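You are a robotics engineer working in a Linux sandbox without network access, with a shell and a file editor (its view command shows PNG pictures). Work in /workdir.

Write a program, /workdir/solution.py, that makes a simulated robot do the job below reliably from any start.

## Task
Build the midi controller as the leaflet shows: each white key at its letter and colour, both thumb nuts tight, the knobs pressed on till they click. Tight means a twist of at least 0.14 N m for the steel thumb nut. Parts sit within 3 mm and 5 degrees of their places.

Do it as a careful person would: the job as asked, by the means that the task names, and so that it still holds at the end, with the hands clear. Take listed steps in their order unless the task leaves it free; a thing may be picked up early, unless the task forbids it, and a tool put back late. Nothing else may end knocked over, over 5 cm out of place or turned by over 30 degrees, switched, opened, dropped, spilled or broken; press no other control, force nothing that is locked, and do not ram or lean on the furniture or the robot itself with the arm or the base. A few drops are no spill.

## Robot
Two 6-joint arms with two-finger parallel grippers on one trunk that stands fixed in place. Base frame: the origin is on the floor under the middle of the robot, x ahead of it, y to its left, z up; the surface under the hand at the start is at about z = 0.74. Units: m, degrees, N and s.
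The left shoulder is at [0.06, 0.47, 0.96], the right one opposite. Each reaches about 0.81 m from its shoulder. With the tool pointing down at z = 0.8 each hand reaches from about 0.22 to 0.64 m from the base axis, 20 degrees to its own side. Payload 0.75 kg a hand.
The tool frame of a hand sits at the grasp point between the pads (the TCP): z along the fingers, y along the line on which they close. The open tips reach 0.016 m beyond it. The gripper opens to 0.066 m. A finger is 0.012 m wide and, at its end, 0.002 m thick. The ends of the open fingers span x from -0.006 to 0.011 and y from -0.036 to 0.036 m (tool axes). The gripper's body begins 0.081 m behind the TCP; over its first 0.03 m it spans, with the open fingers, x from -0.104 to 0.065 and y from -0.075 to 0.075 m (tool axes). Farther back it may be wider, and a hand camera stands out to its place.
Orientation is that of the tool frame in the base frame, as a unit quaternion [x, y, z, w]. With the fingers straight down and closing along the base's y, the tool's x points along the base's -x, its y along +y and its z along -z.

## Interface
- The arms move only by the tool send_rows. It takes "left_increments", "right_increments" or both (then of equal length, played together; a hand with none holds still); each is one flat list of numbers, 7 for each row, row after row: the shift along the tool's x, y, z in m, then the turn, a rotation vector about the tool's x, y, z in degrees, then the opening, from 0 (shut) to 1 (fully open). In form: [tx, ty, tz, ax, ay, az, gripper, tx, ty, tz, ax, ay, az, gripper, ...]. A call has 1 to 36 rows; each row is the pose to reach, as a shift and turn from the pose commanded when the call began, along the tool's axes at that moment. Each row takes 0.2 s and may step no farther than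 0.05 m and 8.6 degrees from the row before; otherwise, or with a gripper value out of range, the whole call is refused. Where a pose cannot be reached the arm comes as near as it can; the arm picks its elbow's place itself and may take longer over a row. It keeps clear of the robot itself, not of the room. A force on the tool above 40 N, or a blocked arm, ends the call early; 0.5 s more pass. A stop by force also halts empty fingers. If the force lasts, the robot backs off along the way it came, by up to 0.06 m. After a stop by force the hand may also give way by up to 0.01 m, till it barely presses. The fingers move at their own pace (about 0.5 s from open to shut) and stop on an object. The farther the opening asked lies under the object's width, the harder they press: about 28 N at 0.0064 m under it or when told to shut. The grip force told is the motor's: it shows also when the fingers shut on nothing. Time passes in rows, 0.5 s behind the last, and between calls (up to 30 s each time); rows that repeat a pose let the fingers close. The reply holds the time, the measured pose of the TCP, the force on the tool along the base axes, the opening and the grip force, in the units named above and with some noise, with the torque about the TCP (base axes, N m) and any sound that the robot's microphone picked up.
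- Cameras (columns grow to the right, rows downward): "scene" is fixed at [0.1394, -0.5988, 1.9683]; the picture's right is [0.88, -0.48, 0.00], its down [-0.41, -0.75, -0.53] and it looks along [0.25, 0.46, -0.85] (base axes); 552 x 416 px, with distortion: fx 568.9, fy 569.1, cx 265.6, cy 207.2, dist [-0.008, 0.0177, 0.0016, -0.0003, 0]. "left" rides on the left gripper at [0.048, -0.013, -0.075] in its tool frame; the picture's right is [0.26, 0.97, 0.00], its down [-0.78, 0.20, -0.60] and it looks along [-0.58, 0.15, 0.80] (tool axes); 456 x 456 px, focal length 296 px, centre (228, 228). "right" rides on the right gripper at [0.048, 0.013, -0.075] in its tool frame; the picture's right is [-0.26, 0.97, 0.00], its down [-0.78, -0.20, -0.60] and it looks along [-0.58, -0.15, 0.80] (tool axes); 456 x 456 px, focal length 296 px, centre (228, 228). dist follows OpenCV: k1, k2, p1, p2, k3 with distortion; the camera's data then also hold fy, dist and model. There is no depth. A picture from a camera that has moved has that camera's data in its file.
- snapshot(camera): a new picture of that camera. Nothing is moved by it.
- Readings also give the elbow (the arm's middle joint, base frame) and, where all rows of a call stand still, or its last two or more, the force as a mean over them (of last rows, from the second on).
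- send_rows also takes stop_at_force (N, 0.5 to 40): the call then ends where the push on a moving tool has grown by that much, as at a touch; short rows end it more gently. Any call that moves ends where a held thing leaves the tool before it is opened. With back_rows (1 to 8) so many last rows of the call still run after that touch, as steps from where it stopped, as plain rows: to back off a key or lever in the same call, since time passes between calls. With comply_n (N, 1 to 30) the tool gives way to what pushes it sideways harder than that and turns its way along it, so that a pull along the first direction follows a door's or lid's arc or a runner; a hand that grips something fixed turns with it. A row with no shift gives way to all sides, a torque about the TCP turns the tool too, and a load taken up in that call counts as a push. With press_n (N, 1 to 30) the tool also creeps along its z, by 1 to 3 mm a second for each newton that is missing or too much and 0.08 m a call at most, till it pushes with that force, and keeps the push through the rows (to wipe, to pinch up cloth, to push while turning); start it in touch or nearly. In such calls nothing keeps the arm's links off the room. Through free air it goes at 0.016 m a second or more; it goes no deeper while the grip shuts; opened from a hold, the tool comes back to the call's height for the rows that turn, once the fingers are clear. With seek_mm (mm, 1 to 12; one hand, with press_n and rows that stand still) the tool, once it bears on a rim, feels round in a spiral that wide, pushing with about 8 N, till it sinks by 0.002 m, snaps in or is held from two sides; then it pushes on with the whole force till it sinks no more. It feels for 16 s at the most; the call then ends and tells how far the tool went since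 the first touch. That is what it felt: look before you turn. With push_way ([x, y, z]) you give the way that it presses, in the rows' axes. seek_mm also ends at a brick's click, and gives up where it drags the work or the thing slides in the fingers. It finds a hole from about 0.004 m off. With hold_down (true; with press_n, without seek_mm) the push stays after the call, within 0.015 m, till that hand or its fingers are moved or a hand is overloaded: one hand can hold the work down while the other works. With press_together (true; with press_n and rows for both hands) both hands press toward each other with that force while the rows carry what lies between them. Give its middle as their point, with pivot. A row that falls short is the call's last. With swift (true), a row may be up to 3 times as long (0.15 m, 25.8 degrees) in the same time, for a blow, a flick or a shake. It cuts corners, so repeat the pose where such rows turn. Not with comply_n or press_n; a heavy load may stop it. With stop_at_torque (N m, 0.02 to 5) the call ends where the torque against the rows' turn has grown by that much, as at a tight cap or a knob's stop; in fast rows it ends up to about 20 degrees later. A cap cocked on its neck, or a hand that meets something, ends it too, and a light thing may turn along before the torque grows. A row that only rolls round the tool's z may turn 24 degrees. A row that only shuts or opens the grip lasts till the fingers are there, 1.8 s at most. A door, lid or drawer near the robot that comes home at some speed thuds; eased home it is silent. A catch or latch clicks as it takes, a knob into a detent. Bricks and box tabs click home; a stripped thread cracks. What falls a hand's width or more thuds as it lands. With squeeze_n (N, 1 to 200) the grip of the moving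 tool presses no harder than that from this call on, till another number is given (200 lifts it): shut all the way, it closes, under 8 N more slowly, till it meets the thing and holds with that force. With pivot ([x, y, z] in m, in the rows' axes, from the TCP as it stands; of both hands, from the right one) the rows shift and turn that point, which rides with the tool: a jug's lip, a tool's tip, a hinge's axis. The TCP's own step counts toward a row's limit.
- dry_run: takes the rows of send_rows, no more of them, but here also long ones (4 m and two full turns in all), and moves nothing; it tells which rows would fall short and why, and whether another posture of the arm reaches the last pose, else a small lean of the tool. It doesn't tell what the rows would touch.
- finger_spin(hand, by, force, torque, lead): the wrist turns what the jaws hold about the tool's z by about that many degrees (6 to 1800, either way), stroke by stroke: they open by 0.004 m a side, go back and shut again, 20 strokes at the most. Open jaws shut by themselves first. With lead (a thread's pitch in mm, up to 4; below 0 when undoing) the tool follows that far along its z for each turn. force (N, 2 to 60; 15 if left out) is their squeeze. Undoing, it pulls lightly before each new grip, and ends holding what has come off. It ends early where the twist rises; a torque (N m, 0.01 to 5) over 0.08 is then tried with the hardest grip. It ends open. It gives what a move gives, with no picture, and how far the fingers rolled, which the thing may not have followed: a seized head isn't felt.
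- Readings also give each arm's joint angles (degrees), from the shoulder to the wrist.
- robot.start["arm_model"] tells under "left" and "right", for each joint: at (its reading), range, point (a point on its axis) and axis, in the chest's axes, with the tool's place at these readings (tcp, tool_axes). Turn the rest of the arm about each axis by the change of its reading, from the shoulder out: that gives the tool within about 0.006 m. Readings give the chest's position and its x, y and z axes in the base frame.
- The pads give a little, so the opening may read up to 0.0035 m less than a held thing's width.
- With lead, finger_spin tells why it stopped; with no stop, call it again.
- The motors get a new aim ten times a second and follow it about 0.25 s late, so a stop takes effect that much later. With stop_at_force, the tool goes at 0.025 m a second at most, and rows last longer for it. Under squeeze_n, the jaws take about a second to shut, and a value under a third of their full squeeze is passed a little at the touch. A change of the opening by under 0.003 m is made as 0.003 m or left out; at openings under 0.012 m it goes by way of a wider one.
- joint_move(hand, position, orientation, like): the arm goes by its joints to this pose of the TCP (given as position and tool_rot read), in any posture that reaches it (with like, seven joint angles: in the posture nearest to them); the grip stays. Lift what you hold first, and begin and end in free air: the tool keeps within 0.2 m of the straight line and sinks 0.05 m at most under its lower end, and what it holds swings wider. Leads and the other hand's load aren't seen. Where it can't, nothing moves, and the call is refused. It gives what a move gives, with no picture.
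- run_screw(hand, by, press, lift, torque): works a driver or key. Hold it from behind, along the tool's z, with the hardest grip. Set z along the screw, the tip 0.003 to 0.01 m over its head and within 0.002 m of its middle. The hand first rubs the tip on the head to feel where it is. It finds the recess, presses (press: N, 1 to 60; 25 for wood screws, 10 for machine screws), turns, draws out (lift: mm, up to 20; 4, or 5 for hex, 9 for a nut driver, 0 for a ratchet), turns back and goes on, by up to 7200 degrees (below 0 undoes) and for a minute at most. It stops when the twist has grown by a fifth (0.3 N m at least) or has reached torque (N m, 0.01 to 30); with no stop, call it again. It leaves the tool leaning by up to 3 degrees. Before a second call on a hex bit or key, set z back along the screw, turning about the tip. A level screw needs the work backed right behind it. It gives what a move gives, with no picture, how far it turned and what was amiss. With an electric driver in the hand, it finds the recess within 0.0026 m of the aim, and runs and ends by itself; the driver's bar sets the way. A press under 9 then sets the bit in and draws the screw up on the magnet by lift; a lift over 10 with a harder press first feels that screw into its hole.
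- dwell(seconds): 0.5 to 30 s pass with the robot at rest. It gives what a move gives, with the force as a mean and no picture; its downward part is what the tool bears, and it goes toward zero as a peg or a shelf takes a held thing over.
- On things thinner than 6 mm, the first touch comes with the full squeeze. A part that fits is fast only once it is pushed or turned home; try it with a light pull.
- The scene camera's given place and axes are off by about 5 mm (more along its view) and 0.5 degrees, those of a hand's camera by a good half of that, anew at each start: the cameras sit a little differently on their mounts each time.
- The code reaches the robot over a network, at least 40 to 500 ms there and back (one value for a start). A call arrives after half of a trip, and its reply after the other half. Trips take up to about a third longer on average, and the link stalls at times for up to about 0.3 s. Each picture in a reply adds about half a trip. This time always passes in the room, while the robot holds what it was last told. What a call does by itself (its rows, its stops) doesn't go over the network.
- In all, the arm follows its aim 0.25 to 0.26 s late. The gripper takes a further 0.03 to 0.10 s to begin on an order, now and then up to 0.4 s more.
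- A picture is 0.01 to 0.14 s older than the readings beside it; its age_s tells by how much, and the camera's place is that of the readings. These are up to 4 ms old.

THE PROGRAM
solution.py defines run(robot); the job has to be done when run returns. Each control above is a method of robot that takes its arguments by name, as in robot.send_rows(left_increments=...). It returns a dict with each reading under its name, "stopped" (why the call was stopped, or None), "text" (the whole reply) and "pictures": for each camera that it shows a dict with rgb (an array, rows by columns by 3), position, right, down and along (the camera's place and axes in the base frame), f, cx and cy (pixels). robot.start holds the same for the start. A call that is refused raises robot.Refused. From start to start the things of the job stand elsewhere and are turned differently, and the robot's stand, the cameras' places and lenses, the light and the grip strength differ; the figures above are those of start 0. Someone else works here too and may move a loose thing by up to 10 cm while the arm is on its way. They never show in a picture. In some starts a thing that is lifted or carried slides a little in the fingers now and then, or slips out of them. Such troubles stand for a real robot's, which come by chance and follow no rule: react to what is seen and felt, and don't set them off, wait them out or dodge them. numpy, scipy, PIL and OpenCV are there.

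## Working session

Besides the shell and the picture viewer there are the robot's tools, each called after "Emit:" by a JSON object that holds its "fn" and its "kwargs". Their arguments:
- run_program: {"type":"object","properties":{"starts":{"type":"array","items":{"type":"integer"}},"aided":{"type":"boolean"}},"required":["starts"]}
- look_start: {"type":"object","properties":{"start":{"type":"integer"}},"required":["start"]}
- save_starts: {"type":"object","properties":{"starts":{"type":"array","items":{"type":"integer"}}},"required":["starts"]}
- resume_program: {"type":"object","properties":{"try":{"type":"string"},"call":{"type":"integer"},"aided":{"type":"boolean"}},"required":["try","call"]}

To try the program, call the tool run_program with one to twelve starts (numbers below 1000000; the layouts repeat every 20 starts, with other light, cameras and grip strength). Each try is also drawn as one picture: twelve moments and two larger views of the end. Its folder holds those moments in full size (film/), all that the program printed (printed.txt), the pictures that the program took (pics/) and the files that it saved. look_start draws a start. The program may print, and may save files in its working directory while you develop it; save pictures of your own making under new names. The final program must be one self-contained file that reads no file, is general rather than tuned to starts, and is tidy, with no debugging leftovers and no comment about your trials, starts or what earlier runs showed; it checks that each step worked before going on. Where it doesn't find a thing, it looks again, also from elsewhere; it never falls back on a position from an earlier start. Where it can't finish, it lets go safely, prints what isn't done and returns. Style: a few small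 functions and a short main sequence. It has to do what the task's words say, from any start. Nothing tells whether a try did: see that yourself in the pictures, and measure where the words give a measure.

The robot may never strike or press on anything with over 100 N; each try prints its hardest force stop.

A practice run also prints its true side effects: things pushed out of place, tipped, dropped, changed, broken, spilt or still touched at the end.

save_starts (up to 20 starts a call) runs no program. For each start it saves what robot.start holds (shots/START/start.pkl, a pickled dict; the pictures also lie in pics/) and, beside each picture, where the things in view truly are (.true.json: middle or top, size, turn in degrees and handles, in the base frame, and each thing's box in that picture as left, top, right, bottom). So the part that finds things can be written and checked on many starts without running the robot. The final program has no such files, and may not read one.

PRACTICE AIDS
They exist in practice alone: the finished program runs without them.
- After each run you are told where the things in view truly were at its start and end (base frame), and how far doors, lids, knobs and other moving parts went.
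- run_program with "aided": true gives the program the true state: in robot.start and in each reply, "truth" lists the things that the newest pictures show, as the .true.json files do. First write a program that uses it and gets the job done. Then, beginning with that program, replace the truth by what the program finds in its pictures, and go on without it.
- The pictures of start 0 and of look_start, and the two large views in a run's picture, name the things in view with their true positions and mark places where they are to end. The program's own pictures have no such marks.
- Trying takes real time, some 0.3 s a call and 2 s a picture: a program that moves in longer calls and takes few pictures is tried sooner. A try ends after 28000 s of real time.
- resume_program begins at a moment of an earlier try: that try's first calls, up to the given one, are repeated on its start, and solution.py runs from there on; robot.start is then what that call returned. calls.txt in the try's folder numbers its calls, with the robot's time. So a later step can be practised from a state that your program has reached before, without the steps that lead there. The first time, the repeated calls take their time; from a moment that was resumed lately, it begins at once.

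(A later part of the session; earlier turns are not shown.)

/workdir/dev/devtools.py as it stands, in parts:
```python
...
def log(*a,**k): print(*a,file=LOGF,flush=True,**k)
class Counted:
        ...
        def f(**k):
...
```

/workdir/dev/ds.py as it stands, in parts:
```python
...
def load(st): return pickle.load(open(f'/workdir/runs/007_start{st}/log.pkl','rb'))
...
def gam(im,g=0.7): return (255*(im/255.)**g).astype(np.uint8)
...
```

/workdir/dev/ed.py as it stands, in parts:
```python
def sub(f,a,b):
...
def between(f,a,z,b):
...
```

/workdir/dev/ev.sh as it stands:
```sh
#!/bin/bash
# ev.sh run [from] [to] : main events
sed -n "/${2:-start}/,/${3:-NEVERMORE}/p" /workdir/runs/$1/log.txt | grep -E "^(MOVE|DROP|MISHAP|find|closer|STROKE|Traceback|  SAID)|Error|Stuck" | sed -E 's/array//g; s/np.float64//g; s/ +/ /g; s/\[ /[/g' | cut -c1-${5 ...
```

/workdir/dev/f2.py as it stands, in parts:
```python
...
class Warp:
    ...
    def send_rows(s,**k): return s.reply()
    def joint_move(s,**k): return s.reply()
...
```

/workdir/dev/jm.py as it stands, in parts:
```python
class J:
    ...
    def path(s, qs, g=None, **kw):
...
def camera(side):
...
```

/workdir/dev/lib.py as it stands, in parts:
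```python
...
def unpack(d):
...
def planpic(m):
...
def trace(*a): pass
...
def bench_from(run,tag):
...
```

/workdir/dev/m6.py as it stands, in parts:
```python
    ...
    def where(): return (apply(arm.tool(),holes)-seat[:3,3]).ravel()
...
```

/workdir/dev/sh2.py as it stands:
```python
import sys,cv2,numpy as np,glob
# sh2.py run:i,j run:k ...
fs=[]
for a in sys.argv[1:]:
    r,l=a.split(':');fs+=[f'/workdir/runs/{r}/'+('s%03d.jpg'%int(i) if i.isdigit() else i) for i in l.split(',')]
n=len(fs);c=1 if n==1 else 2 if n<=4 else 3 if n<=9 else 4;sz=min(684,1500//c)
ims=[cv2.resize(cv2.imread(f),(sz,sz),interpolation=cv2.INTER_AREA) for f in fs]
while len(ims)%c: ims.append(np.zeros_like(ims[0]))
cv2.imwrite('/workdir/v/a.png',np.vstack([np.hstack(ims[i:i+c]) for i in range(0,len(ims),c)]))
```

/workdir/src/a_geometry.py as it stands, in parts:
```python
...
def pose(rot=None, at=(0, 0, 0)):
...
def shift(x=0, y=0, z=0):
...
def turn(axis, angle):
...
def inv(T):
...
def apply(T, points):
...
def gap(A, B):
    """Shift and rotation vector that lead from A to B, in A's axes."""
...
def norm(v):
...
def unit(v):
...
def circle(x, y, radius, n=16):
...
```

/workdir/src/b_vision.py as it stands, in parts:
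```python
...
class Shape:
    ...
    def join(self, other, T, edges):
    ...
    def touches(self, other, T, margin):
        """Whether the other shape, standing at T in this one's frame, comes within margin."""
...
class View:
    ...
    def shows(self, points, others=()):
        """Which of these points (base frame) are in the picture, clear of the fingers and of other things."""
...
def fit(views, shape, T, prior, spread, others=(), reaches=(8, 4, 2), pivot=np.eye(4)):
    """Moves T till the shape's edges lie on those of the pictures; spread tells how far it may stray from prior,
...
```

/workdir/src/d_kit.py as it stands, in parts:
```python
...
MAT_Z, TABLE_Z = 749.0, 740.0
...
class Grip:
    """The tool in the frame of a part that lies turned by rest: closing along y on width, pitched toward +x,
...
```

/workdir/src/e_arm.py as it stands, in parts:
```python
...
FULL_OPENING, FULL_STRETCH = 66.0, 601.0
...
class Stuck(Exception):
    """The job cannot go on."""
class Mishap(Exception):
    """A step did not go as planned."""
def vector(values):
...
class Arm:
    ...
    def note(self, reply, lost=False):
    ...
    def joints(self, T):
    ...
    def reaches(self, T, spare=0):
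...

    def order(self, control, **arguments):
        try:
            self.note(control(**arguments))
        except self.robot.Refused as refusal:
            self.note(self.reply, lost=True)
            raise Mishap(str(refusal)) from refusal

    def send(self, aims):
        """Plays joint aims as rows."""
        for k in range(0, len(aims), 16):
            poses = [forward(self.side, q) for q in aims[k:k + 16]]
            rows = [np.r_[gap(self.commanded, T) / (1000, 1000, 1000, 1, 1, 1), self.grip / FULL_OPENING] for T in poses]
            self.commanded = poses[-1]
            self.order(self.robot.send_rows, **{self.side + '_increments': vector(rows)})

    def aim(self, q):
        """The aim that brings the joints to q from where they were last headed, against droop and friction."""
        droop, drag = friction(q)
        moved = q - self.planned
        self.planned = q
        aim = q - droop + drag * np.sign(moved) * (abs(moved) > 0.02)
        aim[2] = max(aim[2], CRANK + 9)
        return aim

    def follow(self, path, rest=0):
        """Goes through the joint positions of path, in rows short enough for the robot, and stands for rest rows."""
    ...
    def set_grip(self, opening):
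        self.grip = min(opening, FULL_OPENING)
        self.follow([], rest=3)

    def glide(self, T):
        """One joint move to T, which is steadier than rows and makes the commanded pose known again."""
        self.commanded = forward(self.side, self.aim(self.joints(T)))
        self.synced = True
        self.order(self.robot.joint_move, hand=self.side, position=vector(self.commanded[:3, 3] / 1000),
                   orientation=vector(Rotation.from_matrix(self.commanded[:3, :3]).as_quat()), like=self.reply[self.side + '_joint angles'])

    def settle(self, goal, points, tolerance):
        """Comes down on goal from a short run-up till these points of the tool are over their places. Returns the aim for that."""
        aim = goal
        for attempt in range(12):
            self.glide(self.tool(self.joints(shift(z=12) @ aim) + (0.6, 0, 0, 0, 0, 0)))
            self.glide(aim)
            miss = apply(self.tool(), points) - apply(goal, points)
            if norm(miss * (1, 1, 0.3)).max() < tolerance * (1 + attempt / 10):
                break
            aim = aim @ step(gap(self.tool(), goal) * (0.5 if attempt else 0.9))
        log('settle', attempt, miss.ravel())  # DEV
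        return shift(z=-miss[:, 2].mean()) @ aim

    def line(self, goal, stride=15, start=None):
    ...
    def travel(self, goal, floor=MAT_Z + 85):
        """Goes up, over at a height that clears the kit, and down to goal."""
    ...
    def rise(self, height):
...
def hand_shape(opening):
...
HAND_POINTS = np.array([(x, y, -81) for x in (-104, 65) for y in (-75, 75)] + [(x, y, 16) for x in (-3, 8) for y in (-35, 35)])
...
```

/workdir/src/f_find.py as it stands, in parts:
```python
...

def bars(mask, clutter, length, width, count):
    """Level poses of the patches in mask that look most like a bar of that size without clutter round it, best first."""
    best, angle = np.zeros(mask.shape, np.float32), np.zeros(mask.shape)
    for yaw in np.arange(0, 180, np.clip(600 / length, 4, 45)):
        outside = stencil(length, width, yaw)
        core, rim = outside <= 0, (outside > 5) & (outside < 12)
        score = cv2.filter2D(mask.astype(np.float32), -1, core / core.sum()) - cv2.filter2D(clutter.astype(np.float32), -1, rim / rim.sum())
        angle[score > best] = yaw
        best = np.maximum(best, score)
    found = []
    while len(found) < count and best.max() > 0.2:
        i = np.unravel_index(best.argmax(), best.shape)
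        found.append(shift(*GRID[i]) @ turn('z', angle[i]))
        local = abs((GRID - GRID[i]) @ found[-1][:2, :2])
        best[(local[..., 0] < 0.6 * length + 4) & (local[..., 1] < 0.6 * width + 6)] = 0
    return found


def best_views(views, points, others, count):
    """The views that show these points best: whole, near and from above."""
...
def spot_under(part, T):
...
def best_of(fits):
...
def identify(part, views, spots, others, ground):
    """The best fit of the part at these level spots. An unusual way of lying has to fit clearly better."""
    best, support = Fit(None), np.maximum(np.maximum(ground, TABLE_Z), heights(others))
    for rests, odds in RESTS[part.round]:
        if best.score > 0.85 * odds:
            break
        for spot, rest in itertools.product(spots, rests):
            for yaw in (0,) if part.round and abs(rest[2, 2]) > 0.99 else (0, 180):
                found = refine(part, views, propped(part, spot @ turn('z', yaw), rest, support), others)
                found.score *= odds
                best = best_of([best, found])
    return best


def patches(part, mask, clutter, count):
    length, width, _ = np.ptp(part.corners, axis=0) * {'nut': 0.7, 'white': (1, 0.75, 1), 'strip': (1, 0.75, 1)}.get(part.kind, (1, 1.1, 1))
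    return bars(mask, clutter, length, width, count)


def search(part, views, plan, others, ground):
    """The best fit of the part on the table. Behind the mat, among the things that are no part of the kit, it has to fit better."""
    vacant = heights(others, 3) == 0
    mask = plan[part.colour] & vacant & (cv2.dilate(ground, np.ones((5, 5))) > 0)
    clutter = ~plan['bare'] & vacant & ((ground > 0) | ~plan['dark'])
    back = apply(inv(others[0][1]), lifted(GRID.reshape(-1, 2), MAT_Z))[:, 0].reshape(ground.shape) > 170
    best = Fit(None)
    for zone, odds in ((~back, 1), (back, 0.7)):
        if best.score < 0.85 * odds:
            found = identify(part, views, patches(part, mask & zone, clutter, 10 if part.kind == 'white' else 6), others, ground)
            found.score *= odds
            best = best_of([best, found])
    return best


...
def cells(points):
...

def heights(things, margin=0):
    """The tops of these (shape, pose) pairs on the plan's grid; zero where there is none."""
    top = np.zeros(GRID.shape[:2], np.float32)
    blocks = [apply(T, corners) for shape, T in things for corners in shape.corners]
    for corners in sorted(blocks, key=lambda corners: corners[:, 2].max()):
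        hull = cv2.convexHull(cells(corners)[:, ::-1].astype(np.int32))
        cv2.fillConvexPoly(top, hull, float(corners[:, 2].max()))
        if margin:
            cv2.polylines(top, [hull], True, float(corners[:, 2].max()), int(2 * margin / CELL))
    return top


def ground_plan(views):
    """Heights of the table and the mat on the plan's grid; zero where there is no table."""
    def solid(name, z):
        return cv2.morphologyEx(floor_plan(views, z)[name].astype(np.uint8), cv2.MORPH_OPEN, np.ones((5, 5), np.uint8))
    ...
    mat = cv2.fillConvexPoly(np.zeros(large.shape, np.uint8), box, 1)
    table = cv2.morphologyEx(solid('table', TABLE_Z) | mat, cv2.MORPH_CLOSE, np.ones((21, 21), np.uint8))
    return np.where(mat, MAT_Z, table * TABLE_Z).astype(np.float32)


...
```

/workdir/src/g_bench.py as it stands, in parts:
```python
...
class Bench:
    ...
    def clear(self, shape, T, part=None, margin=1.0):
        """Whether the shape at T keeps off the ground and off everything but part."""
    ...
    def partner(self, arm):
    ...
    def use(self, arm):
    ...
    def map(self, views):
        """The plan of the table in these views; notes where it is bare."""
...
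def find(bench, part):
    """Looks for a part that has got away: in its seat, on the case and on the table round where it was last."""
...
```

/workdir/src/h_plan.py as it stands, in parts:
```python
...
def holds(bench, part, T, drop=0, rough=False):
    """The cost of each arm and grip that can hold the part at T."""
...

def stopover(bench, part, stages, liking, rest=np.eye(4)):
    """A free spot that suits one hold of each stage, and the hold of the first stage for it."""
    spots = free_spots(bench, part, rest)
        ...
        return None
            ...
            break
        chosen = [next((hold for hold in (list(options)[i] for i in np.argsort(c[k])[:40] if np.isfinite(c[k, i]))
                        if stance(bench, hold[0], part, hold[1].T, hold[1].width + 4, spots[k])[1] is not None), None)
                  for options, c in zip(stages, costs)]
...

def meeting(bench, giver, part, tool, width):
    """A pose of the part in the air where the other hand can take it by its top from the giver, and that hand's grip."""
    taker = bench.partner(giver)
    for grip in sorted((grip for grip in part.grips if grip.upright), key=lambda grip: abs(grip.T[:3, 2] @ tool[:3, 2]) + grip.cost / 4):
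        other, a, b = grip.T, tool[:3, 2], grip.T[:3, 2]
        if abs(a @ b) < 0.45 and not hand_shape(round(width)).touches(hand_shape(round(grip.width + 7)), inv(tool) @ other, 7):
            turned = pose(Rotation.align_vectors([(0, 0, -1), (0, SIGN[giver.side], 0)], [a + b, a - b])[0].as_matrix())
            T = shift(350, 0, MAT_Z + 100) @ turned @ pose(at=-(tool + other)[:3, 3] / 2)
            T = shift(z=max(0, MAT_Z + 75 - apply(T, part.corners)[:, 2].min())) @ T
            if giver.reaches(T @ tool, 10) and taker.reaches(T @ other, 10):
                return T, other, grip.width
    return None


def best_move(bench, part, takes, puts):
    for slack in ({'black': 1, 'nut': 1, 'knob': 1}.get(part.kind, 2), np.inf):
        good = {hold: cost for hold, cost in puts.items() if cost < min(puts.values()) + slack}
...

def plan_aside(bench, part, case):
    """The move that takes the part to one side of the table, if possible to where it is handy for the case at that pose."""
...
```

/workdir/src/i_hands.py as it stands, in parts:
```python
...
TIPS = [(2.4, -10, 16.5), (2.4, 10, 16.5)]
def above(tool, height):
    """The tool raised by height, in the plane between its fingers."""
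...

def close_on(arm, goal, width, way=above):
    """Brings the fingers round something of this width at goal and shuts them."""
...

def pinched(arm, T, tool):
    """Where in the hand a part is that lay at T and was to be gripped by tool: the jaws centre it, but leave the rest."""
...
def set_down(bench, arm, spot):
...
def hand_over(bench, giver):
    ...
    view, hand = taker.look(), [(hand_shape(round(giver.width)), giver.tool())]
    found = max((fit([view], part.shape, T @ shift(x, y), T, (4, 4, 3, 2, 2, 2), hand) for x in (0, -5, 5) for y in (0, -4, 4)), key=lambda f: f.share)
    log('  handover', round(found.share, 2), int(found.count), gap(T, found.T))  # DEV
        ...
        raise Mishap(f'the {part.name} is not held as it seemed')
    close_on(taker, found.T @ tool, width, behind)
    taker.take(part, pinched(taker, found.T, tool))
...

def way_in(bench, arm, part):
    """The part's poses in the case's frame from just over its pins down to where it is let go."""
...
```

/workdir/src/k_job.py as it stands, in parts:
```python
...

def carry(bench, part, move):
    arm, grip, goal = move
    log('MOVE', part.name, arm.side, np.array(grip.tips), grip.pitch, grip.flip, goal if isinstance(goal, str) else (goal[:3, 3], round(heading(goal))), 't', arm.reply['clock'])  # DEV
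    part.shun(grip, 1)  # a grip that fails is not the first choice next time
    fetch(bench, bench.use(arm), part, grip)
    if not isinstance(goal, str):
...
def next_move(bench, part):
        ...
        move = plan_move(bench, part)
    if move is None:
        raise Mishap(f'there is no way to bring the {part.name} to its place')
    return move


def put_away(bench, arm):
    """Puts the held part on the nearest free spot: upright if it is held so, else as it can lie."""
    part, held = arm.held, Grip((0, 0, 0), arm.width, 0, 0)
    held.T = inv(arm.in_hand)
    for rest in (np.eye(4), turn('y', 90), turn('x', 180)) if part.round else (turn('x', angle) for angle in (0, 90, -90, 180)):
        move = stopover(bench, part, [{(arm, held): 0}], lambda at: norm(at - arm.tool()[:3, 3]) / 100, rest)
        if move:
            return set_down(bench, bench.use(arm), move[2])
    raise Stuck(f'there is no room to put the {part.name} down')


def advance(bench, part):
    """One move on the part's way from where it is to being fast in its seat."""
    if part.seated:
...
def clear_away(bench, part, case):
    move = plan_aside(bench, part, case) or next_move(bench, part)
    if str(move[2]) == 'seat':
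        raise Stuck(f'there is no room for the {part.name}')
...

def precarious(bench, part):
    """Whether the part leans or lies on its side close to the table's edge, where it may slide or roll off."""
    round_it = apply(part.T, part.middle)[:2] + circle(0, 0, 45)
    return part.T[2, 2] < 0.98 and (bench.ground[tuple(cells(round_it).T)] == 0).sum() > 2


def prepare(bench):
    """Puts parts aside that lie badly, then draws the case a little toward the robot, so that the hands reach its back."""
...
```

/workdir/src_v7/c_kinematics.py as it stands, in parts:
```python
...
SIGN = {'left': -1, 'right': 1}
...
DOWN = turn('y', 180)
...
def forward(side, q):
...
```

```bash
cd /workdir; dev/ev.sh 028_start17 "DROP A#" NEVER 30; sed -n '/DROP A#/,$p' runs/028_start17/log.txt | grep -E "shot" | head -14 | tr '\n' ' '; for s in 10 11 17; do grep -A4 "MISHAP the fingers missed" runs/028_start$s/log.txt | grep -E "^closer" | head -1; done; python3 dev/sh2.py 028_start17:99,100,101,102,103,106 028_start5:7,10,11
```

```text
DROP A# key hover [485.09 -93.55 811.53] 948
MISHAP injected
find A# key [((0.29), ([651., -174., 736.])), ((0.64), ([485., -94., 785.])), ((0.43), ([487., -96., 767.]))] 3
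closer A# key False 0.65 [484.98 -91.12 786.69] [-0.06 -0.11 0.99]
MOVE A# key right [-20. 0. 17.5] 0 1 seat t 1667.4
MOVE control rail right [15 0 2] -24 1 seat t 1710.5
MOVE left thumb nut right [2.5 0. 5. ] 35 1 seat t 1754.2
MOVE right thumb nut right [1.43 0. 5. ] 20 1 seat t 1788.4
MOVE orange knob right [2.14 0. 5. ] 30 1 seat t 1822.5
  shot 112 closer A# key   shot 113 closer A# key   shot 114 fetch A# key   shot 115 hover A# key   shot 116 hover A# key   shot 117 end A# key   shot 118 in A# key   shot 119 in A# key   shot 120 fetch control rail   shot 121 hover control rail   shot 122 hover control rail   shot 123 end control rail   shot 124 in control rail   shot 125 in control rail closer A key False 0.97 [599.93 339.38 749.03] [ 0.   -0.01  1.  ]
closer C key False 0.93 [551.27 279.47 748.49] [-0.   -0.02  1.  ]
```

View /workdir/v/a.png

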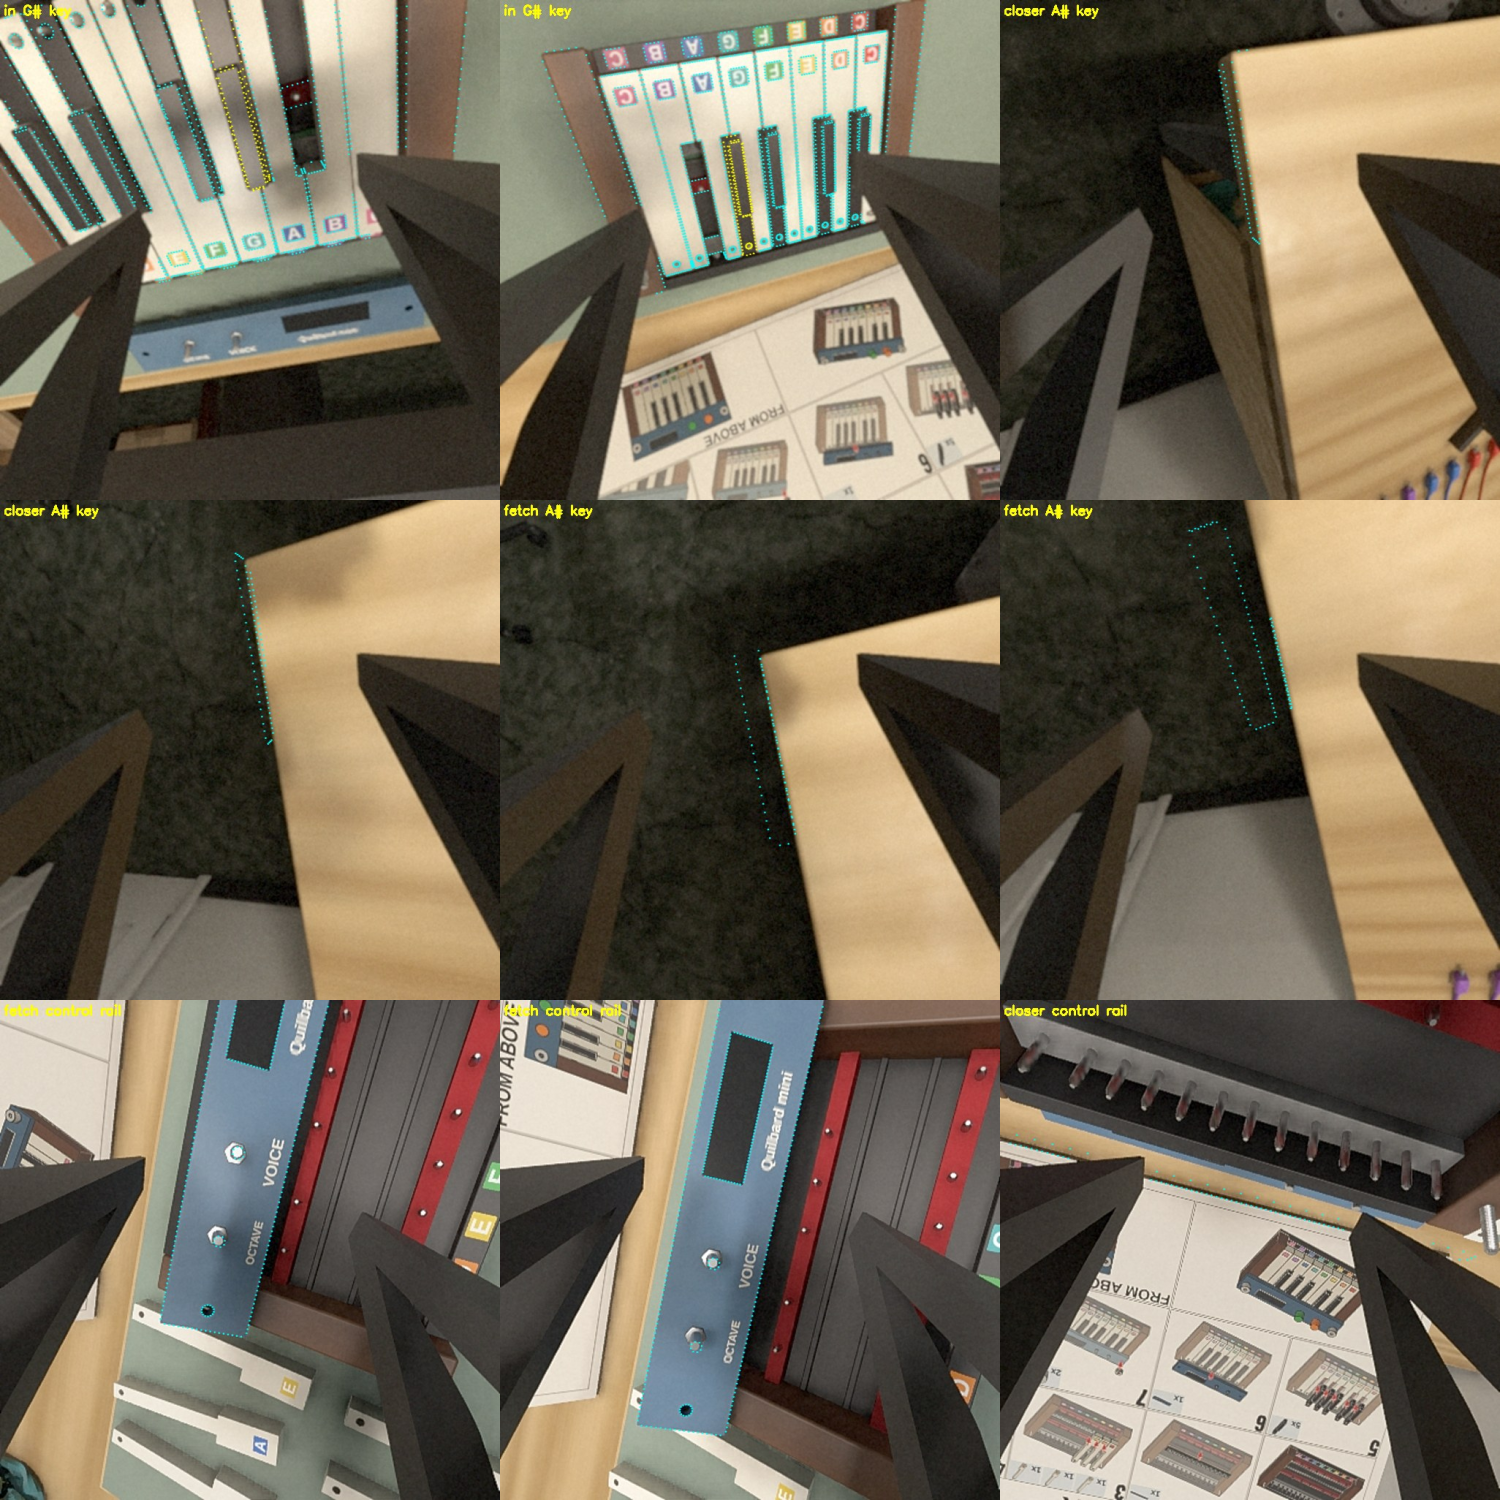

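```bash
cd /workdir; grep -nE "^spot|^closer" runs/028_start17/log.txt | grep "#" | sed -E 's/array//g; s/ +/ /g' | cut -c1-130 | head -24; for s in 0 5 8 9 10 11 12 14 16 18 19; do echo -n "$s: "; sed -n '1,/CHECKPOINT survey/p' runs/028_start$s/log.txt | grep -E "^spot|^closer" | awk '{ if ($1=="closer") printf "[%s %s %s %s %s] ", $2,$3,$4,$5,$6; else {for(i=2;i<=NF;i++) if ($i ~ /^[01]\.[0-9]+$/) {if ($i<0.6) printf "%s:%s ", $2,$i; break}}}'; echo; done; cat dev/k6.py
```

```text
38:spot C# key 0.85 (([ 563.67, -272.26, 749.22]), ([-0.06, 0.01, 1. ]))
39:spot D# key 0.76 (([ 476.55, -219.5 , 749.1 ]), ([-0.02, 0. , 1. ]))
40:spot F# key 0.66 (([ 471.86, -332.76, 749.62]), ([ 0.01, -0. , 1. ]))
41:spot G# key 0.65 (([ 492.05, -289.5 , 750.03]), ([0.02, 0.03, 1. ]))
42:spot A# key 0.54 (([ 191.45, -513.45, 764.27]), ([-0.11, 0.01, -0.99]))
47:spot A# key 0.54 (([ 191.45, -513.45, 764.27]), ([-0.11, 0.01, -0.99]))
48:closer A# key False 0.32 [ 188.6 -511.51 744.8 ] [-0. 0.01 -1. ]
339:closer C# key False 0.63 [ 561.12 -273.03 748.79] [-0.06 0.01 1. ]
389:closer D# key False 0.56 [500. -68.83 786.64] [-0.02 0.08 1. ]
429:closer F# key True 0.42 [491.1 -41.65 768.96] [-0.02 -0.01 1. ]
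446:closer G# key False 0.65 [493.19 -94.07 779.89] [-0.21 0.14 0.97]
490:spot A# key 0.52 (([ 228.93, -695.56, 741.9 ]), ([0.11, 0.59, 0.8 ]))
491:spot A# key 0.52 (([ 228.93, -695.56, 741.9 ]), ([0.11, 0.59, 0.8 ]))
492:closer A# key False 0.44 [ 231.19 -690.31 766.15] [-0. -0.03 -1. ]
504:closer A# key False 0.5 [ 302.02 -718.05 745.67] [ 0.07 0.95 -0.3 ]
516:closer A# key False 0.28 [ 165.5 -572.86 744.95] [ 0.96 0.03 -0.27]
519:closer A# key False 0.35 [ 305.19 -691.84 767.82] [-0.02 -0.29 -0.96]
522:spot A# key 0.66 (([ 604.57, -479.03, 739.99]), ([-0.03, -0. , 1. ]))
535:closer A# key False 0.65 [484.98 -91.12 786.69] [-0.06 -0.11 0.99]
0: 
5: 
8: [right thumb nut False 0.77] [green knob False 0.93 [] 
9: 
10: 
11: 
12: [right thumb nut False 0.7] [orange knob False 0.98 [] 
14: [green knob False 0.98 [] 
16: 
18: A#:0.58 [A# key False 0.91 [] [right thumb nut False 0.56] 
19: 
from lib import *
import lib
from c4 import truth,STAND
def log(*a,**k): pass
for run in eval(sys.argv[1]):
    d=pickle.load(open(f'/workdir/runs/{run}/survey0.pkl','rb'));V=[unpack(v) for v in d['views']];st=int(run.split('start')[1])
    b=Bench(FR());b.case=b.home=d['case'];b.ground=ground_plan(V);plan=b.map(V);t0=time.time()
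    dx,dy=STAND.get(st%20,(-50,-100));toT=shift(575+dx,40+dy,749)@inv(b.case);TT=truth(st);s=''
    spot_all(b,V);pickle.dump((b.case,b.ground,b.bare,[p.T for p in b.parts]),open(f'/tmp/sv{st}.pkl','wb'))
    for p in b.parts:
        if p.T is None: s+=f' [{p.name} none]';continue
        f=refine(p,V,p.T,b.others(p));c=apply(toT@p.T,p.middle)
        t=min(TT,key=lambda t:norm(np.array(t['centre'])*1000-c));e=norm(np.array(t['centre'])*1000-c);tilt=np.degrees(np.arccos(p.T[2,2]))
        same=t['name'].replace('low ','')==p.name.lower() or p.kind in ('black','nut','rail') and p.kind in t['name']
        s+=f' {p.name[:2] if p.kind!="strip" else "st"}{f.score*100:.0f}'+(f'/t{tilt:.0f}' if tilt>4 else '')+('' if e<5 and same and abs(tilt-t.get('tilt',0))<5 else f'<{c[0]:.0f},{c[1]:.0f},{c[2]:.0f}>' if e>12 else f'!({e:.0f},{t.get("tilt")},{t["name"]})')
    print(st,f'{time.time()-t0:.0f}s',s,flush=True)
```

```bash
cd /workdir; cat > /tmp/a.py <<'E'
from lib import *
d=pickle.load(open('/workdir/runs/028_start17/survey0.pkl','rb'));V=[unpack(v) for v in d['views']]
b=bench_from('028_start17','survey');p=b.part['A# key'];plan=b.map(V)
T=shift(604.57,-479.03,740)
vs=best_views(V,apply(T,p.inside),[],3);print([(v.camera[:3,3].round(),v.shows(apply(T,p.inside)).mean()) for v in vs])
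pp=planpic(plan);g=np.ascontiguousarray(np.dstack([(b.ground>0)*100+(b.ground==MAT_Z)*100]*3).astype(np.uint8)[::-1,::-1])
top=np.hstack([pp,g]);bot=np.hstack([cv2.resize(gam(v.rgb.astype(np.uint8)),(466,466)) for v in vs]+[np.zeros((466,1400-466*len(vs),3),np.uint8)])
cv2.imwrite('/workdir/v/a.png',np.vstack([top,bot])[...,::-1])
print(b.case[:3,3],apply(inv(b.case),T[:3,3]))
E
dev/py /tmp/a.py
```

```text
[(array([ 500., -484., 1032.]), np.float64(1.0)), (array([ 362., -482., 1028.]), np.float64(1.0)), (array([ 230., -483., 1029.]), np.float64(0.8083333333333333))]
[470.52 -43.75 749.  ] [ 167.08 -423.7    -9.  ]
```

View /workdir/v/a.png

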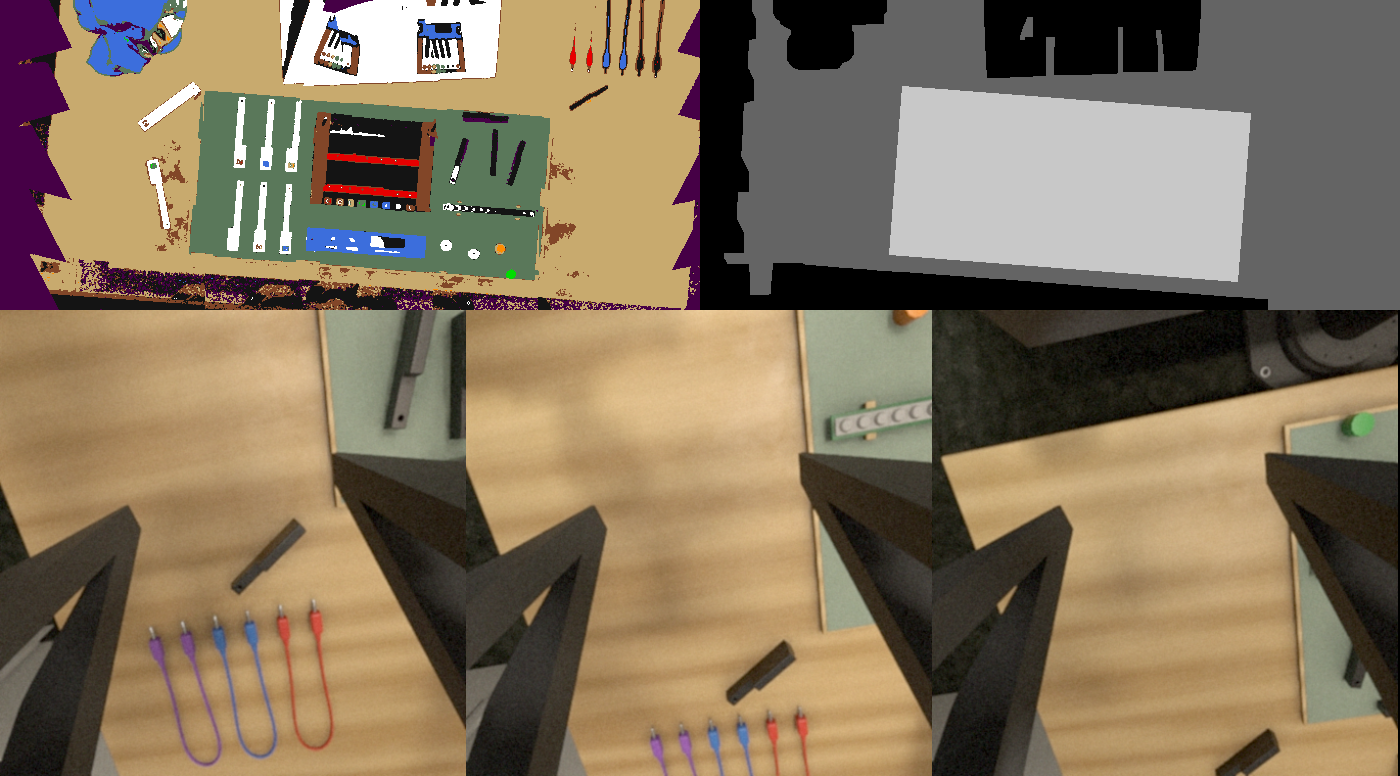

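```bash
cd /workdir; cat > dev/st.py <<'E'
import glob,re,sys,os
# insertion statistics: per MOVE to seat: number of lowerings, final heights, outcome
from collections import defaultdict
K=defaultdict(list)
for r in sorted(sum((glob.glob(f'/workdir/runs/{p}*') for p in sys.argv[1:]),[])):
    if not os.path.exists(r+'/log.txt'): continue
    txt=open(r+'/log.txt').read()
    for blk in re.split(r'\n(?=MOVE )',txt)[1:]:
        head=blk.split('\n')[0]
        if ' seat t' not in head or 'DROP' in blk: continue
        m=re.match(r'MOVE (.*?) (left|right) \[(.*?)\] (-?\d+) (\d)',head);name=m.group(1)
        blk=blk.split('CHECKPOINT')[0]
        ends=[[float(x) for x in re.findall(r'-?\d+\.\d*',e)] for e in re.findall(r'  end \[(.*?)\]',blk)]
        mis=re.findall(r'MISHAP (.*)',blk)
        kind='black' if '#' in name else 'white' if 'key' in name else name.split()[-1]
        if ends: K[kind].append((os.path.basename(r),name,m.group(2),m.group(3).split()[0],m.group(4),m.group(5),[round(max(e[2::3]),1) for e in ends],mis[:1]))
for k,v in K.items():
    print(k,len(v),'first time',sum(len(x[6])==1 and not x[7] for x in v))
    for x in v:
        if len(x[6])>1 or x[7]: print('   ',*x)
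E
python3 dev/st.py 027 028 | grep -v "start9 E key"
```

```text
strip 17 first time 17
white 106 first time 94
    027_start20 A key left -48. 30 1 [6.5, 0.8] []
    027_start24 A key left -60. 36 1 [6.0, 7.1, 1.7] []
    027_start25 B key left -48. 24 0 [6.3, -0.1] []
    027_start26 A key left -48. 36 1 [8.9, 0.5] []
    027_start27 E key left -48. 30 1 [8.4, 3.6] []
    028_start0 B key left -48. 36 1 [9.3, -1.0] []
    028_start10 B key left -48. 36 1 [7.3, 1.1] []
black 38 first time 26
    027_start27 C# key right -36. 36 1 [11.5, 5.4, 5.0, 5.0] ['the C# key does not go down']
    027_start28 C# key right -36. 36 1 [6.9, 18.5, 3.7] []
    027_start28 C# key right -36. 36 1 [26.5, 25.0, 24.6, 24.5] ['the C# key does not go down']
    027_start28 C# key left -36. 30 1 [25.8, 25.5, 25.3, 25.3] ['the C# key does not go down']
    027_start28 C# key left -36. 30 1 [25.5, 26.2, 26.2, 25.9] ['the C# key does not go down']
    027_start28 C# key left -36. 30 1 [22.4, 23.1, 24.2, 24.6] ['the C# key does not go down']
    027_start28 C# key right -36. 36 1 [26.8, 26.4, 25.9, 25.0] ['the C# key does not go down']
    027_start28 C# key right -36. 30 1 [25.7, 25.0, 22.2, 24.9] ['the C# key does not go down']
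    028_start0 A# key right -3. 48 1 [17.6, 1.0] []
    028_start10 F# key left -20. 36 1 [20.8, 2.5] []
    028_start10 G# key left -20. 42 1 [11.8, 7.1] ['the G# key does not seem to sit right']
    028_start17 G# key right -20. 6 1 [7.7, 1.4] []
rail 3 first time 3
nut 6 first time 5
    027_start27 left thumb nut right 3.21 45 1 [8.1, 2.4] []
knob 8 first time 2
    028_start5 orange knob left 1.43 20 1 [-1.0] ['the orange knob does not seem to sit right']
    028_start5 orange knob left 3.57 50 1 [1.6] ['the orange knob does not seem to sit right']
    028_start5 orange knob left 3.57 50 0 [0.3] ['the orange knob does not seem to sit right']
    028_start5 orange knob left 3.57 50 1 [1.2] ['the orange knob does not seem to sit right']
    028_start8 green knob right 2.5 35 1 [-0.4] ['the green knob does not seem to sit right']
    028_start8 green knob right 3.21 45 1 [-2.5] ['the green knob does not seem to sit right']
```

```bash
cd /workdir; cat > /tmp/a.py <<'E'
from lib import *
import re
from scipy.spatial import cKDTree
for st in (8,9,11,12,14,16,18):
    r=f'/workdir/runs/028_start{st}';D=pickle.load(open(r+'/trace.pkl','rb'));L=open(r+'/log.txt').read()
    calls=open(r+'/calls.txt').read().split('\n')
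    last={};out=[];prev=None
    for t in D:
        if t['kind']!='reply': continue
        last[t['side']]=t
        if len(last)==2:
            A,B=[forward(s,last[s]['q']) for s in SIGN]
            if norm(A[:3,3]-B[:3,3])<110:
                a,b=[apply(T,hand_shape(round(last[s]['w'])).skin) for s,T in zip(SIGN,(A,B))]
                d,i=cKDTree(a).query(b);k=d.argmin()
                refused=prev is not None and prev['side']==t['side'] and np.array_equal(prev['q'],t['q'])
                out.append((t['n'],t['side'][0],t['call'][0],round(d.min()),apply(inv(A),a[i[k]])[2].round(),'REF' if refused else ''))
        prev=t
    print(st,' '.join(f"{'| ' if j and o[0]-out[j-1][0]>5 else ''}{o[1]}{o[2]}{o[3]}{'@%d'%o[4] if o[4]<-50 else ''}{o[5]}" for j,o in enumerate(out)))
E
dev/py /tmp/a.py
```

```text
8 ls49 ls49 ls35 lj28 lj26@-81 lj14@-81 ls13@-81 ls10@-81 ls32 ls34 rs35 | ls35 ls35 ls16 ls16REF ls28 rs21 ls21 lj21 | ls38 ls38 ls26 lj14@-81 lj18 lj13@-81 lj18 lj13 ls13 rs13 rj21 rs39@-81
9 rs41 rs40 ls30 rs42 | rs49 rs49 rs40 rj36 rj32 rj25 rs31@-81 rs25 rs38 ls39 rs40 | rs60 rs60 rs51@-81 rj39@-81 rj38@-81 rj32@-81 rs29@-81 rs28@-81 rs51@-81 ls54@-81 rs54@-81 | rs71 rs52 rj40 rj45 rj39@-81 rs39@-81 rs36@-81 rs53 ls53 rs54 | rs54 rs42 rj40 rj36 rj30 rs31 rs32 rs40 ls40 rs40 | rj51@-81 rj51@-81 rj47@-81 rs43@-81 rs43@-81 rs63@-81 | rs50 rs49 rs41 rj36 rj33 rj26 rs31@-81 rs25 rs39 ls40 rs41 | rs62@-81 rs62@-81 rs52@-81 rj38@-81 rj38@-81 rj32@-81 rs30@-81 rs29@-81 rs50@-81 ls48
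11 rs51@-81 rs51@-81 rs47@-81 rj35@-81 rj34@-81 rj23@-81 rs22@-81 rs20@-81 rs46@-81 ls44@-81 rs47@-81 | rs37 rs37 rs24 rj11 rj19 rj16 rs20 rs12 rs24 ls24 rs24 | rs38 rs30 rj24 rj21 rj23 rj21 rj11@-81 rs11@-81 ls11@-81 lj25 ls37
12 ls72 ls46 lj35 lj30 lj30REF ls48 rs35 ls36 lj37 | rs46 rs35 rj21 rj28 rj20 rj26 rj23 rs23 ls23 lj42 | ls79 ls57 lj46 lj42 lj27 ls27 rs27 rj32 rs64 | ls66 ls41 lj30 lj26 lj26REF ls44 rs31 ls33 lj33 | ls48 ls43 lj30 lj40 lj28 lj37 lj35 ls35 rs36 rj54 | ls53 ls35 lj20 lj23 lj18 ls17 rs17 rj36 rs85
14 ls36 ls16 lj11 lj7 lj7REF ls12 rs8 ls8 lj9 | rs24 rs23 rs10 rs10REF ls8 rs10 rs8 rs8REF ls7 rs12 rs12@-52 rj9 | rs42 rs42 rs33 rj27 rj24 rj24 rj21 rj25 rj21 rj16 rs17 ls16 lj27 ls44
16 rs53 rs40 rj33 rj28 rj22 rs23@-81 rs20 rs37 ls35 rs41 | rs59 rj50 rj45 rj29 rs29 ls30 lj36 ls62 | rs65 rj54 rj50 rj35 rs34 ls35 lj41 ls68
18 ls37 ls36 ls19 ls19REF ls28 rs22 ls21 lj22 | ls40 ls39 ls22 ls22REF ls29 rs25 ls25 lj25 | ls38 ls38 ls22 ls22REF ls31 rs24 ls25 lj25 | ls51 ls51 ls33 lj18 lj23 lj19 ls18 rs17 rj29 | ls38 ls37 ls26@-81 lj13@-81 lj14@-81 lj13@-81 lj12@-81 lj9 ls12 ls8 ls25@-81 ls29 rs28@-81 | ls40 ls40 ls25 lj23 lj18 lj9 ls9 ls11 ls24 ls30 rs27 | ls35 ls35 ls23 lj19 lj16 lj7 ls6 ls7 ls22 ls26 rs25 rs19
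```

```bash
cd /workdir; cp -r src src_v8; cat dev/ed.py; cat > /tmp/e.py <<'E'
from ed import *
# arms
between('e',"    def order(self, control","    def aim(self, q):",'''    def send(self, aims):
        """Plays joint aims as rows."""
        for k in range(0, len(aims), 16):
            poses = [forward(self.side, q) for q in aims[k:k + 16]]
            rows = [np.r_[gap(self.commanded, T) / (1000, 1000, 1000, 1, 1, 1), min(1, self.grip / FULL_OPENING)] for T in poses]
            try:
                reply = self.robot.send_rows(**{self.side + '_increments': vector(rows)})
            except self.robot.Refused as refusal:
                self.note(self.reply, lost=True)
                raise Mishap(str(refusal)) from refusal
            self.commanded = poses[-1]
            self.note(reply)

''')
sub('e',"self.grip = min(opening, FULL_OPENING)","self.grip = opening")
between('e',"    def glide(self, T):","    def settle(",'''    def glide(self, T):
        """One joint move to T, which is steadier than rows and makes the commanded pose known again.
        Close to the other arm it may be refused, and rows have to do."""
        headed, aim = self.planned, forward(self.side, self.aim(self.joints(T)))
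        try:
            reply = self.robot.joint_move(hand=self.side, position=vector(aim[:3, 3] / 1000), like=self.reply[self.side + '_joint angles'],
                                          orientation=vector(Rotation.from_matrix(aim[:3, :3]).as_quat()))
        except self.robot.Refused:
            log('  refused')  # DEV
            self.planned = headed
            self.follow([self.joints(T)], rest=2)
        else:
            self.commanded, self.synced = aim, True
            self.note(reply)

''')
# finding
sub('f',"def bars(mask, clutter, length, width, count):","def bars(mask, clutter, length, width, count, zone=True):")
sub('f',"        best = np.maximum(best, score)\n","        best = np.maximum(best, score * zone)\n")
sub('f',"def patches(part, mask, clutter, count):","def patches(part, mask, clutter, count, zone=True):")
sub('f',"    return bars(mask, clutter, length, width, count)","    return bars(mask, clutter, length, width, count, zone)")
sub('f',"[:, 0].reshape(ground.shape) > 170","[:, 0].reshape(ground.shape) > 185")
sub('f',"patches(part, mask & zone, clutter, 10 if part.kind == 'white' else 6)","patches(part, mask, clutter, 10 if part.kind == 'white' else 6, zone)")
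sub('f',"""                found.score *= odds
                best = best_of([best, found])
    return best


def patches""","""                # the dark floor along the table's edge looks much like a black key
                found.score *= odds * (part.kind != 'black' or on_table(ground, apply(found.T, part.middle), 10))
                best = best_of([best, found])
    return best


def patches""")
sub('f',"def heights(things","""def on_table(ground, point, margin):
    return bool(ground[tuple(cells(point[:2] + circle(0, 0, margin)).T)].all())


def heights(things""")
sub('f',"cv2.MORPH_CLOSE, np.ones((21, 21), np.uint8))","cv2.MORPH_CLOSE, np.ones((21, 21), np.uint8), borderValue=0)")
sub('f',"np.where(mat, MAT_Z, table * TABLE_Z)","np.where(mat, MAT_Z, table * TABLE_Z)")
# planning
sub('h',"def stopover(bench, part, stages, liking, rest=np.eye(4)):","def stopover(bench, part, stages, liking, rest=np.eye(4), drop=0):")
sub('h',"hold[1].width + 4, spots[k])[1]","hold[1].width + 4, spots[k], drop)[1]")
between('h',"def meeting(","def best_move",'''def meeting(bench, giver, part, tool, width):
    """A pose of the part in the air where the other hand can take it by its top from the giver, and that hand's grip."""
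    taker = bench.partner(giver)
    grips = [grip for grip in part.grips if grip.upright and apply(grip.T, HAND_POINTS[:4])[:, 2].min() > 25]
    for grip in sorted(grips, key=lambda grip: abs(grip.T[:3, 2] @ tool[:3, 2]) + grip.cost / 4):
        other, a, b = shift(z=-5) @ grip.T, tool[:3, 2], grip.T[:3, 2]
        if abs(a @ b) < 0.5 and not hand_shape(round(width)).touches(hand_shape(round(grip.width + 12)), inv(tool) @ other, 10):
            turned = pose(Rotation.align_vectors([(0, 0, -1), (0, SIGN[giver.side], 0)], [a + b, a - b])[0].as_matrix())
            T = shift(350, 0, MAT_Z + 100) @ turned @ pose(at=-(tool + other)[:3, 3] / 2)
            T = shift(z=max(0, MAT_Z + 75 - apply(T, part.corners)[:, 2].min())) @ T
            if giver.reaches(T @ tool, 10) and taker.reaches(T @ other, 10):
                return T, other, grip.width
    return None


''')
sub('h',"def plan_aside(",'''def plan_shove(bench, part):
    """An arm, a pose of its shut fingers behind the part, and a level shift by which they push it to where it can be gripped."""
    for distance, angle in itertools.product((30, 55, 80), range(0, 360, 45 if part.round else 90)):
        way = spot_under(part, part.T) @ turn('z', angle)
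        rear, _, low = apply(inv(way) @ part.T, part.corners).min(0)
        there, push = (pose(at=length * way[:3, 0]) for length in (distance, distance + 12))
        if not (on_table(bench.ground, apply(there @ part.T, part.middle), 35) and bench.clear(part.shape, shift(z=4) @ there @ part.T, part, -2)
                and holds(bench, part, there @ part.T)):
            continue
        for pitch, yaw, arm in itertools.product((0, 15, 30), range(0, 360, 45), bench.arms):
            tool = way @ shift(rear - 12, 0, low + 4) @ turn('z', yaw) @ Grip((0, 0, 0), 0, pitch, 1).T
            if arm.reaches(tool, 14) and arm.reaches(push @ tool, 14) and bench.clear(hand_shape(0), tool) and all(
                    bench.clear(hand_shape(0), pose(at=share * push[:3, 3]) @ tool, part, -1) for share in (0.5, 1)):
                return arm, tool, push[:3, 3]
    raise Mishap(f'there is no way to bring the {part.name} to its place')


def plan_aside(''')
# hands
between('i',"def close_on(","def pinched",'''def reach_in(arm, goal, way=above):
    """Lines the fingers up a little short of goal and takes them straight in. Returns the aim that has them there."""
    arm.follow(arm.line(way(goal, 34)), rest=1)
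    aim = way(arm.settle(way(goal, 20), TIPS, 1.2), -20)
    arm.glide(aim)
    return aim


def close_on(arm, goal, width, way=above, play=7):
    """Brings the fingers round something of this width at goal and shuts them."""
    arm.grip = width + play
    reach_in(arm, goal, way)
    arm.set_grip(0)
    log('  grip', round(arm.opening, 1), gap(goal, arm.tool()))  # DEV
    if abs(arm.opening - width) > 3.6:
        arm.set_grip(width + play)
        arm.follow(arm.line(way(goal, 34)))
        raise Mishap('the fingers missed')


''')
sub('i',"""    found = max((fit([view], part.shape, T @ shift(x, y), T, (4, 4, 3, 2, 2, 2), hand) for x in (0, -5, 5) for y in (0, -4, 4)), key=lambda f: f.share)""",
"""    starts = [T @ shift(x, y) for x in (0, -6, 6) for y in (0, -4, 4, -8, 8)]
    found = max((fit([view], part.shape, start, T, (5, 5, 3, 2, 2, 2), hand) for start in starts), key=lambda found: found.share)""")
sub('i',"close_on(taker, found.T @ tool, width, behind)","close_on(taker, found.T @ tool, width, behind, 12)")
sub('i',"def way_in(",'''def shove(bench, part):
    """Pushes a part that the fingers cannot get round to where they can."""
    arm, tool, push = plan_shove(bench, part)
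    log('MOVE shove', part.name, arm.side, tool[:3, 3], tool[:3, 2], push)  # DEV
    arm.grip = 0
    bench.use(arm).travel(above(tool, 50))
    aim = reach_in(arm, tool)
    for share in np.linspace(0, 1, 7)[1:]:
        arm.glide(pose(at=share * push) @ aim)
        log('  shove', arm.tool()[:3, 3], arm.force)  # DEV
    arm.rise(35)
    part.T = pose(at=push - 10 * unit(push)) @ part.T
    find(bench, part)


def way_in(''')
# job
sub('k',"""def carry(bench, part, move):
    arm, grip, goal = move
""","""def carry(bench, part, move):
    if move is None:
        return shove(bench, part)
    arm, grip, goal = move
""")
sub('k',"""    if move is None:
        raise Mishap(f'there is no way to bring the {part.name} to its place')
    return move
""","""    return move
""")
between('k',"def put_away(","def advance",'''def put_away(bench, arm):
    """Puts the held part on the nearest free spot: upright if it is held so, else as it can lie, else as it hangs."""
    part, held = arm.held, Grip((0, 0, 0), arm.width, 0, 0)
    held.T = inv(arm.in_hand)
    toppled = [turn('y', 90), turn('x', 180)] if part.round else [turn('x', angle) for angle in (90, -90, 180)]
    for rest in [np.eye(4), *toppled, pose((DOWN @ arm.in_hand)[:3, :3])]:
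        move = stopover(bench, part, [{(arm, held): 0}], lambda at: norm(at - arm.tool()[:3, 3]) / 100, rest, 6)
        if move:
            return set_down(bench, bench.use(arm), move[2])
    raise Stuck(f'there is no room to put the {part.name} down')


''')
sub('k',"    if str(move[2]) == 'seat':","    if move and str(move[2]) == 'seat':")
between('k',"def precarious(","def prepare",'''def precarious(bench, part):
    """Whether the part leans or lies on its side close to the table's edge, where it may slide or roll off."""
    return part.T[2, 2] < 0.98 and not on_table(bench.ground, apply(part.T, part.middle), 42)


''')
E
dev/py /tmp/e.py 2>&1 || PYTHONPATH=dev python3 /tmp/e.py; grep -n "order(" src/*.py
```

```text
def sub(f,a,b):
    f='/workdir/src/'+[x for x in __import__('os').listdir('/workdir/src') if x.startswith(f+'_')][0] if len(f)==1 else f
    s=open(f).read(); assert s.count(a)==1,(f,s.count(a),a); open(f,'w').write(s.replace(a,b))
def between(f,a,z,b):
    f='/workdir/src/'+[x for x in __import__('os').listdir('/workdir/src') if x.startswith(f+'_')][0]
    s=open(f).read(); i=s.index(a); j=s.index(z,i+1) if z else len(s); open(f,'w').write(s[:i]+b+s[j:])
```

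```bash
cd /workdir; cat > /tmp/a.py <<'E'
from lib import *
for run,tag,name in (('028_start11','C_key','C key'),('028_start18','orange_knob','orange knob'),('028_start5','control_rail','control rail')):
    b=bench_from(run,tag);p=b.part[name]
    if p.T is None: p.T=b.case@shift(103,0,0)@turn('z',-90)
    t=time.time()
    try: a,tool,push=plan_shove(b,p);print(name,a.side,(inv(b.case)@p.T)[:3,3],(inv(b.case)@tool)[:3,3],tool[:3,2],push,time.time()-t)
    except Mishap as m: print(name,m,time.time()-t)
b=bench_from('028_start9','drawn')
for name in ('contact strip','D key','high C key','C# key','control rail'):
    p=b.part[name];g=b.arms[0];res=[]
    for grip in p.grips:
        if not grip.upright:
            m=meeting(b,g,p,grip.T,grip.width)
            if m:
                tk=b.arms[1];tk.held=p;tk.in_hand=inv(m[1]);tk.width=m[2];held=Grip((0,0,0),m[2],0,0);held.T=m[1]
                ok=stopover(b,p,[{(tk,held):0}],lambda at:norm(at-(350,0,800))/100,np.eye(4),6) is not None if len(res)%9==0 else None;tk.held=None
                res.append((round(grip.tips[0]),grip.pitch,round(np.degrees(np.arccos(grip.T[2,2]))),ok))
    print(name,len(res),'of',sum(not g.upright for g in p.grips),'upside',sum(r[2]<50 for r in res),[r for r in res if r[3] is not None])
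E
dev/py /tmp/a.py
```

```text
C key there is no way to bring the C key to its place 0.8405163288116455
orange knob right [  86.41 -215.17   10.14] [  93.67 -203.52   21.71] [ 0.11 -0.23 -0.97] [-60.74 -28.27   0.  ] 0.3118553161621094
control rail there is no way to bring the control rail to its place 0.19687843322753906
contact strip 66 of 90 upside 20 [(-56, -20, 90, True), (0, -20, 90, True), (56, -20, 90, True), (-56, 20, 90, True), (0, 20, 90, True), (56, 20, 90, True), (0, -20, 20, True), (56, -20, 20, True)]
D key 65 of 90 upside 16 [(-42, -40, 90, True), (0, -40, 90, True), (42, -40, 90, True), (-42, -20, 90, True), (0, 0, 90, True), (42, 0, 90, True), (0, -40, 40, True), (42, 40, 40, True)]
high C key 64 of 90 upside 16 [(-42, -40, 90, True), (0, -40, 90, True), (42, -20, 90, True), (-42, 0, 90, True), (0, 0, 90, True), (42, 0, 90, True), (0, -20, 20, True), (42, 40, 40, True)]
C# key 53 of 90 upside 12 [(-28, 0, 90, True), (0, 0, 90, True), (28, 0, 90, True), (0, -20, 90, True), (28, -20, 90, True), (0, -40, 40, True)]
control rail 70 of 90 upside 20 [(-71, -20, 90, True), (0, -20, 90, True), (71, -20, 90, True), (-71, -20, 90, True), (0, -20, 90, True), (71, -20, 90, True), (-71, 40, 40, True), (0, 40, 40, True)]
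```

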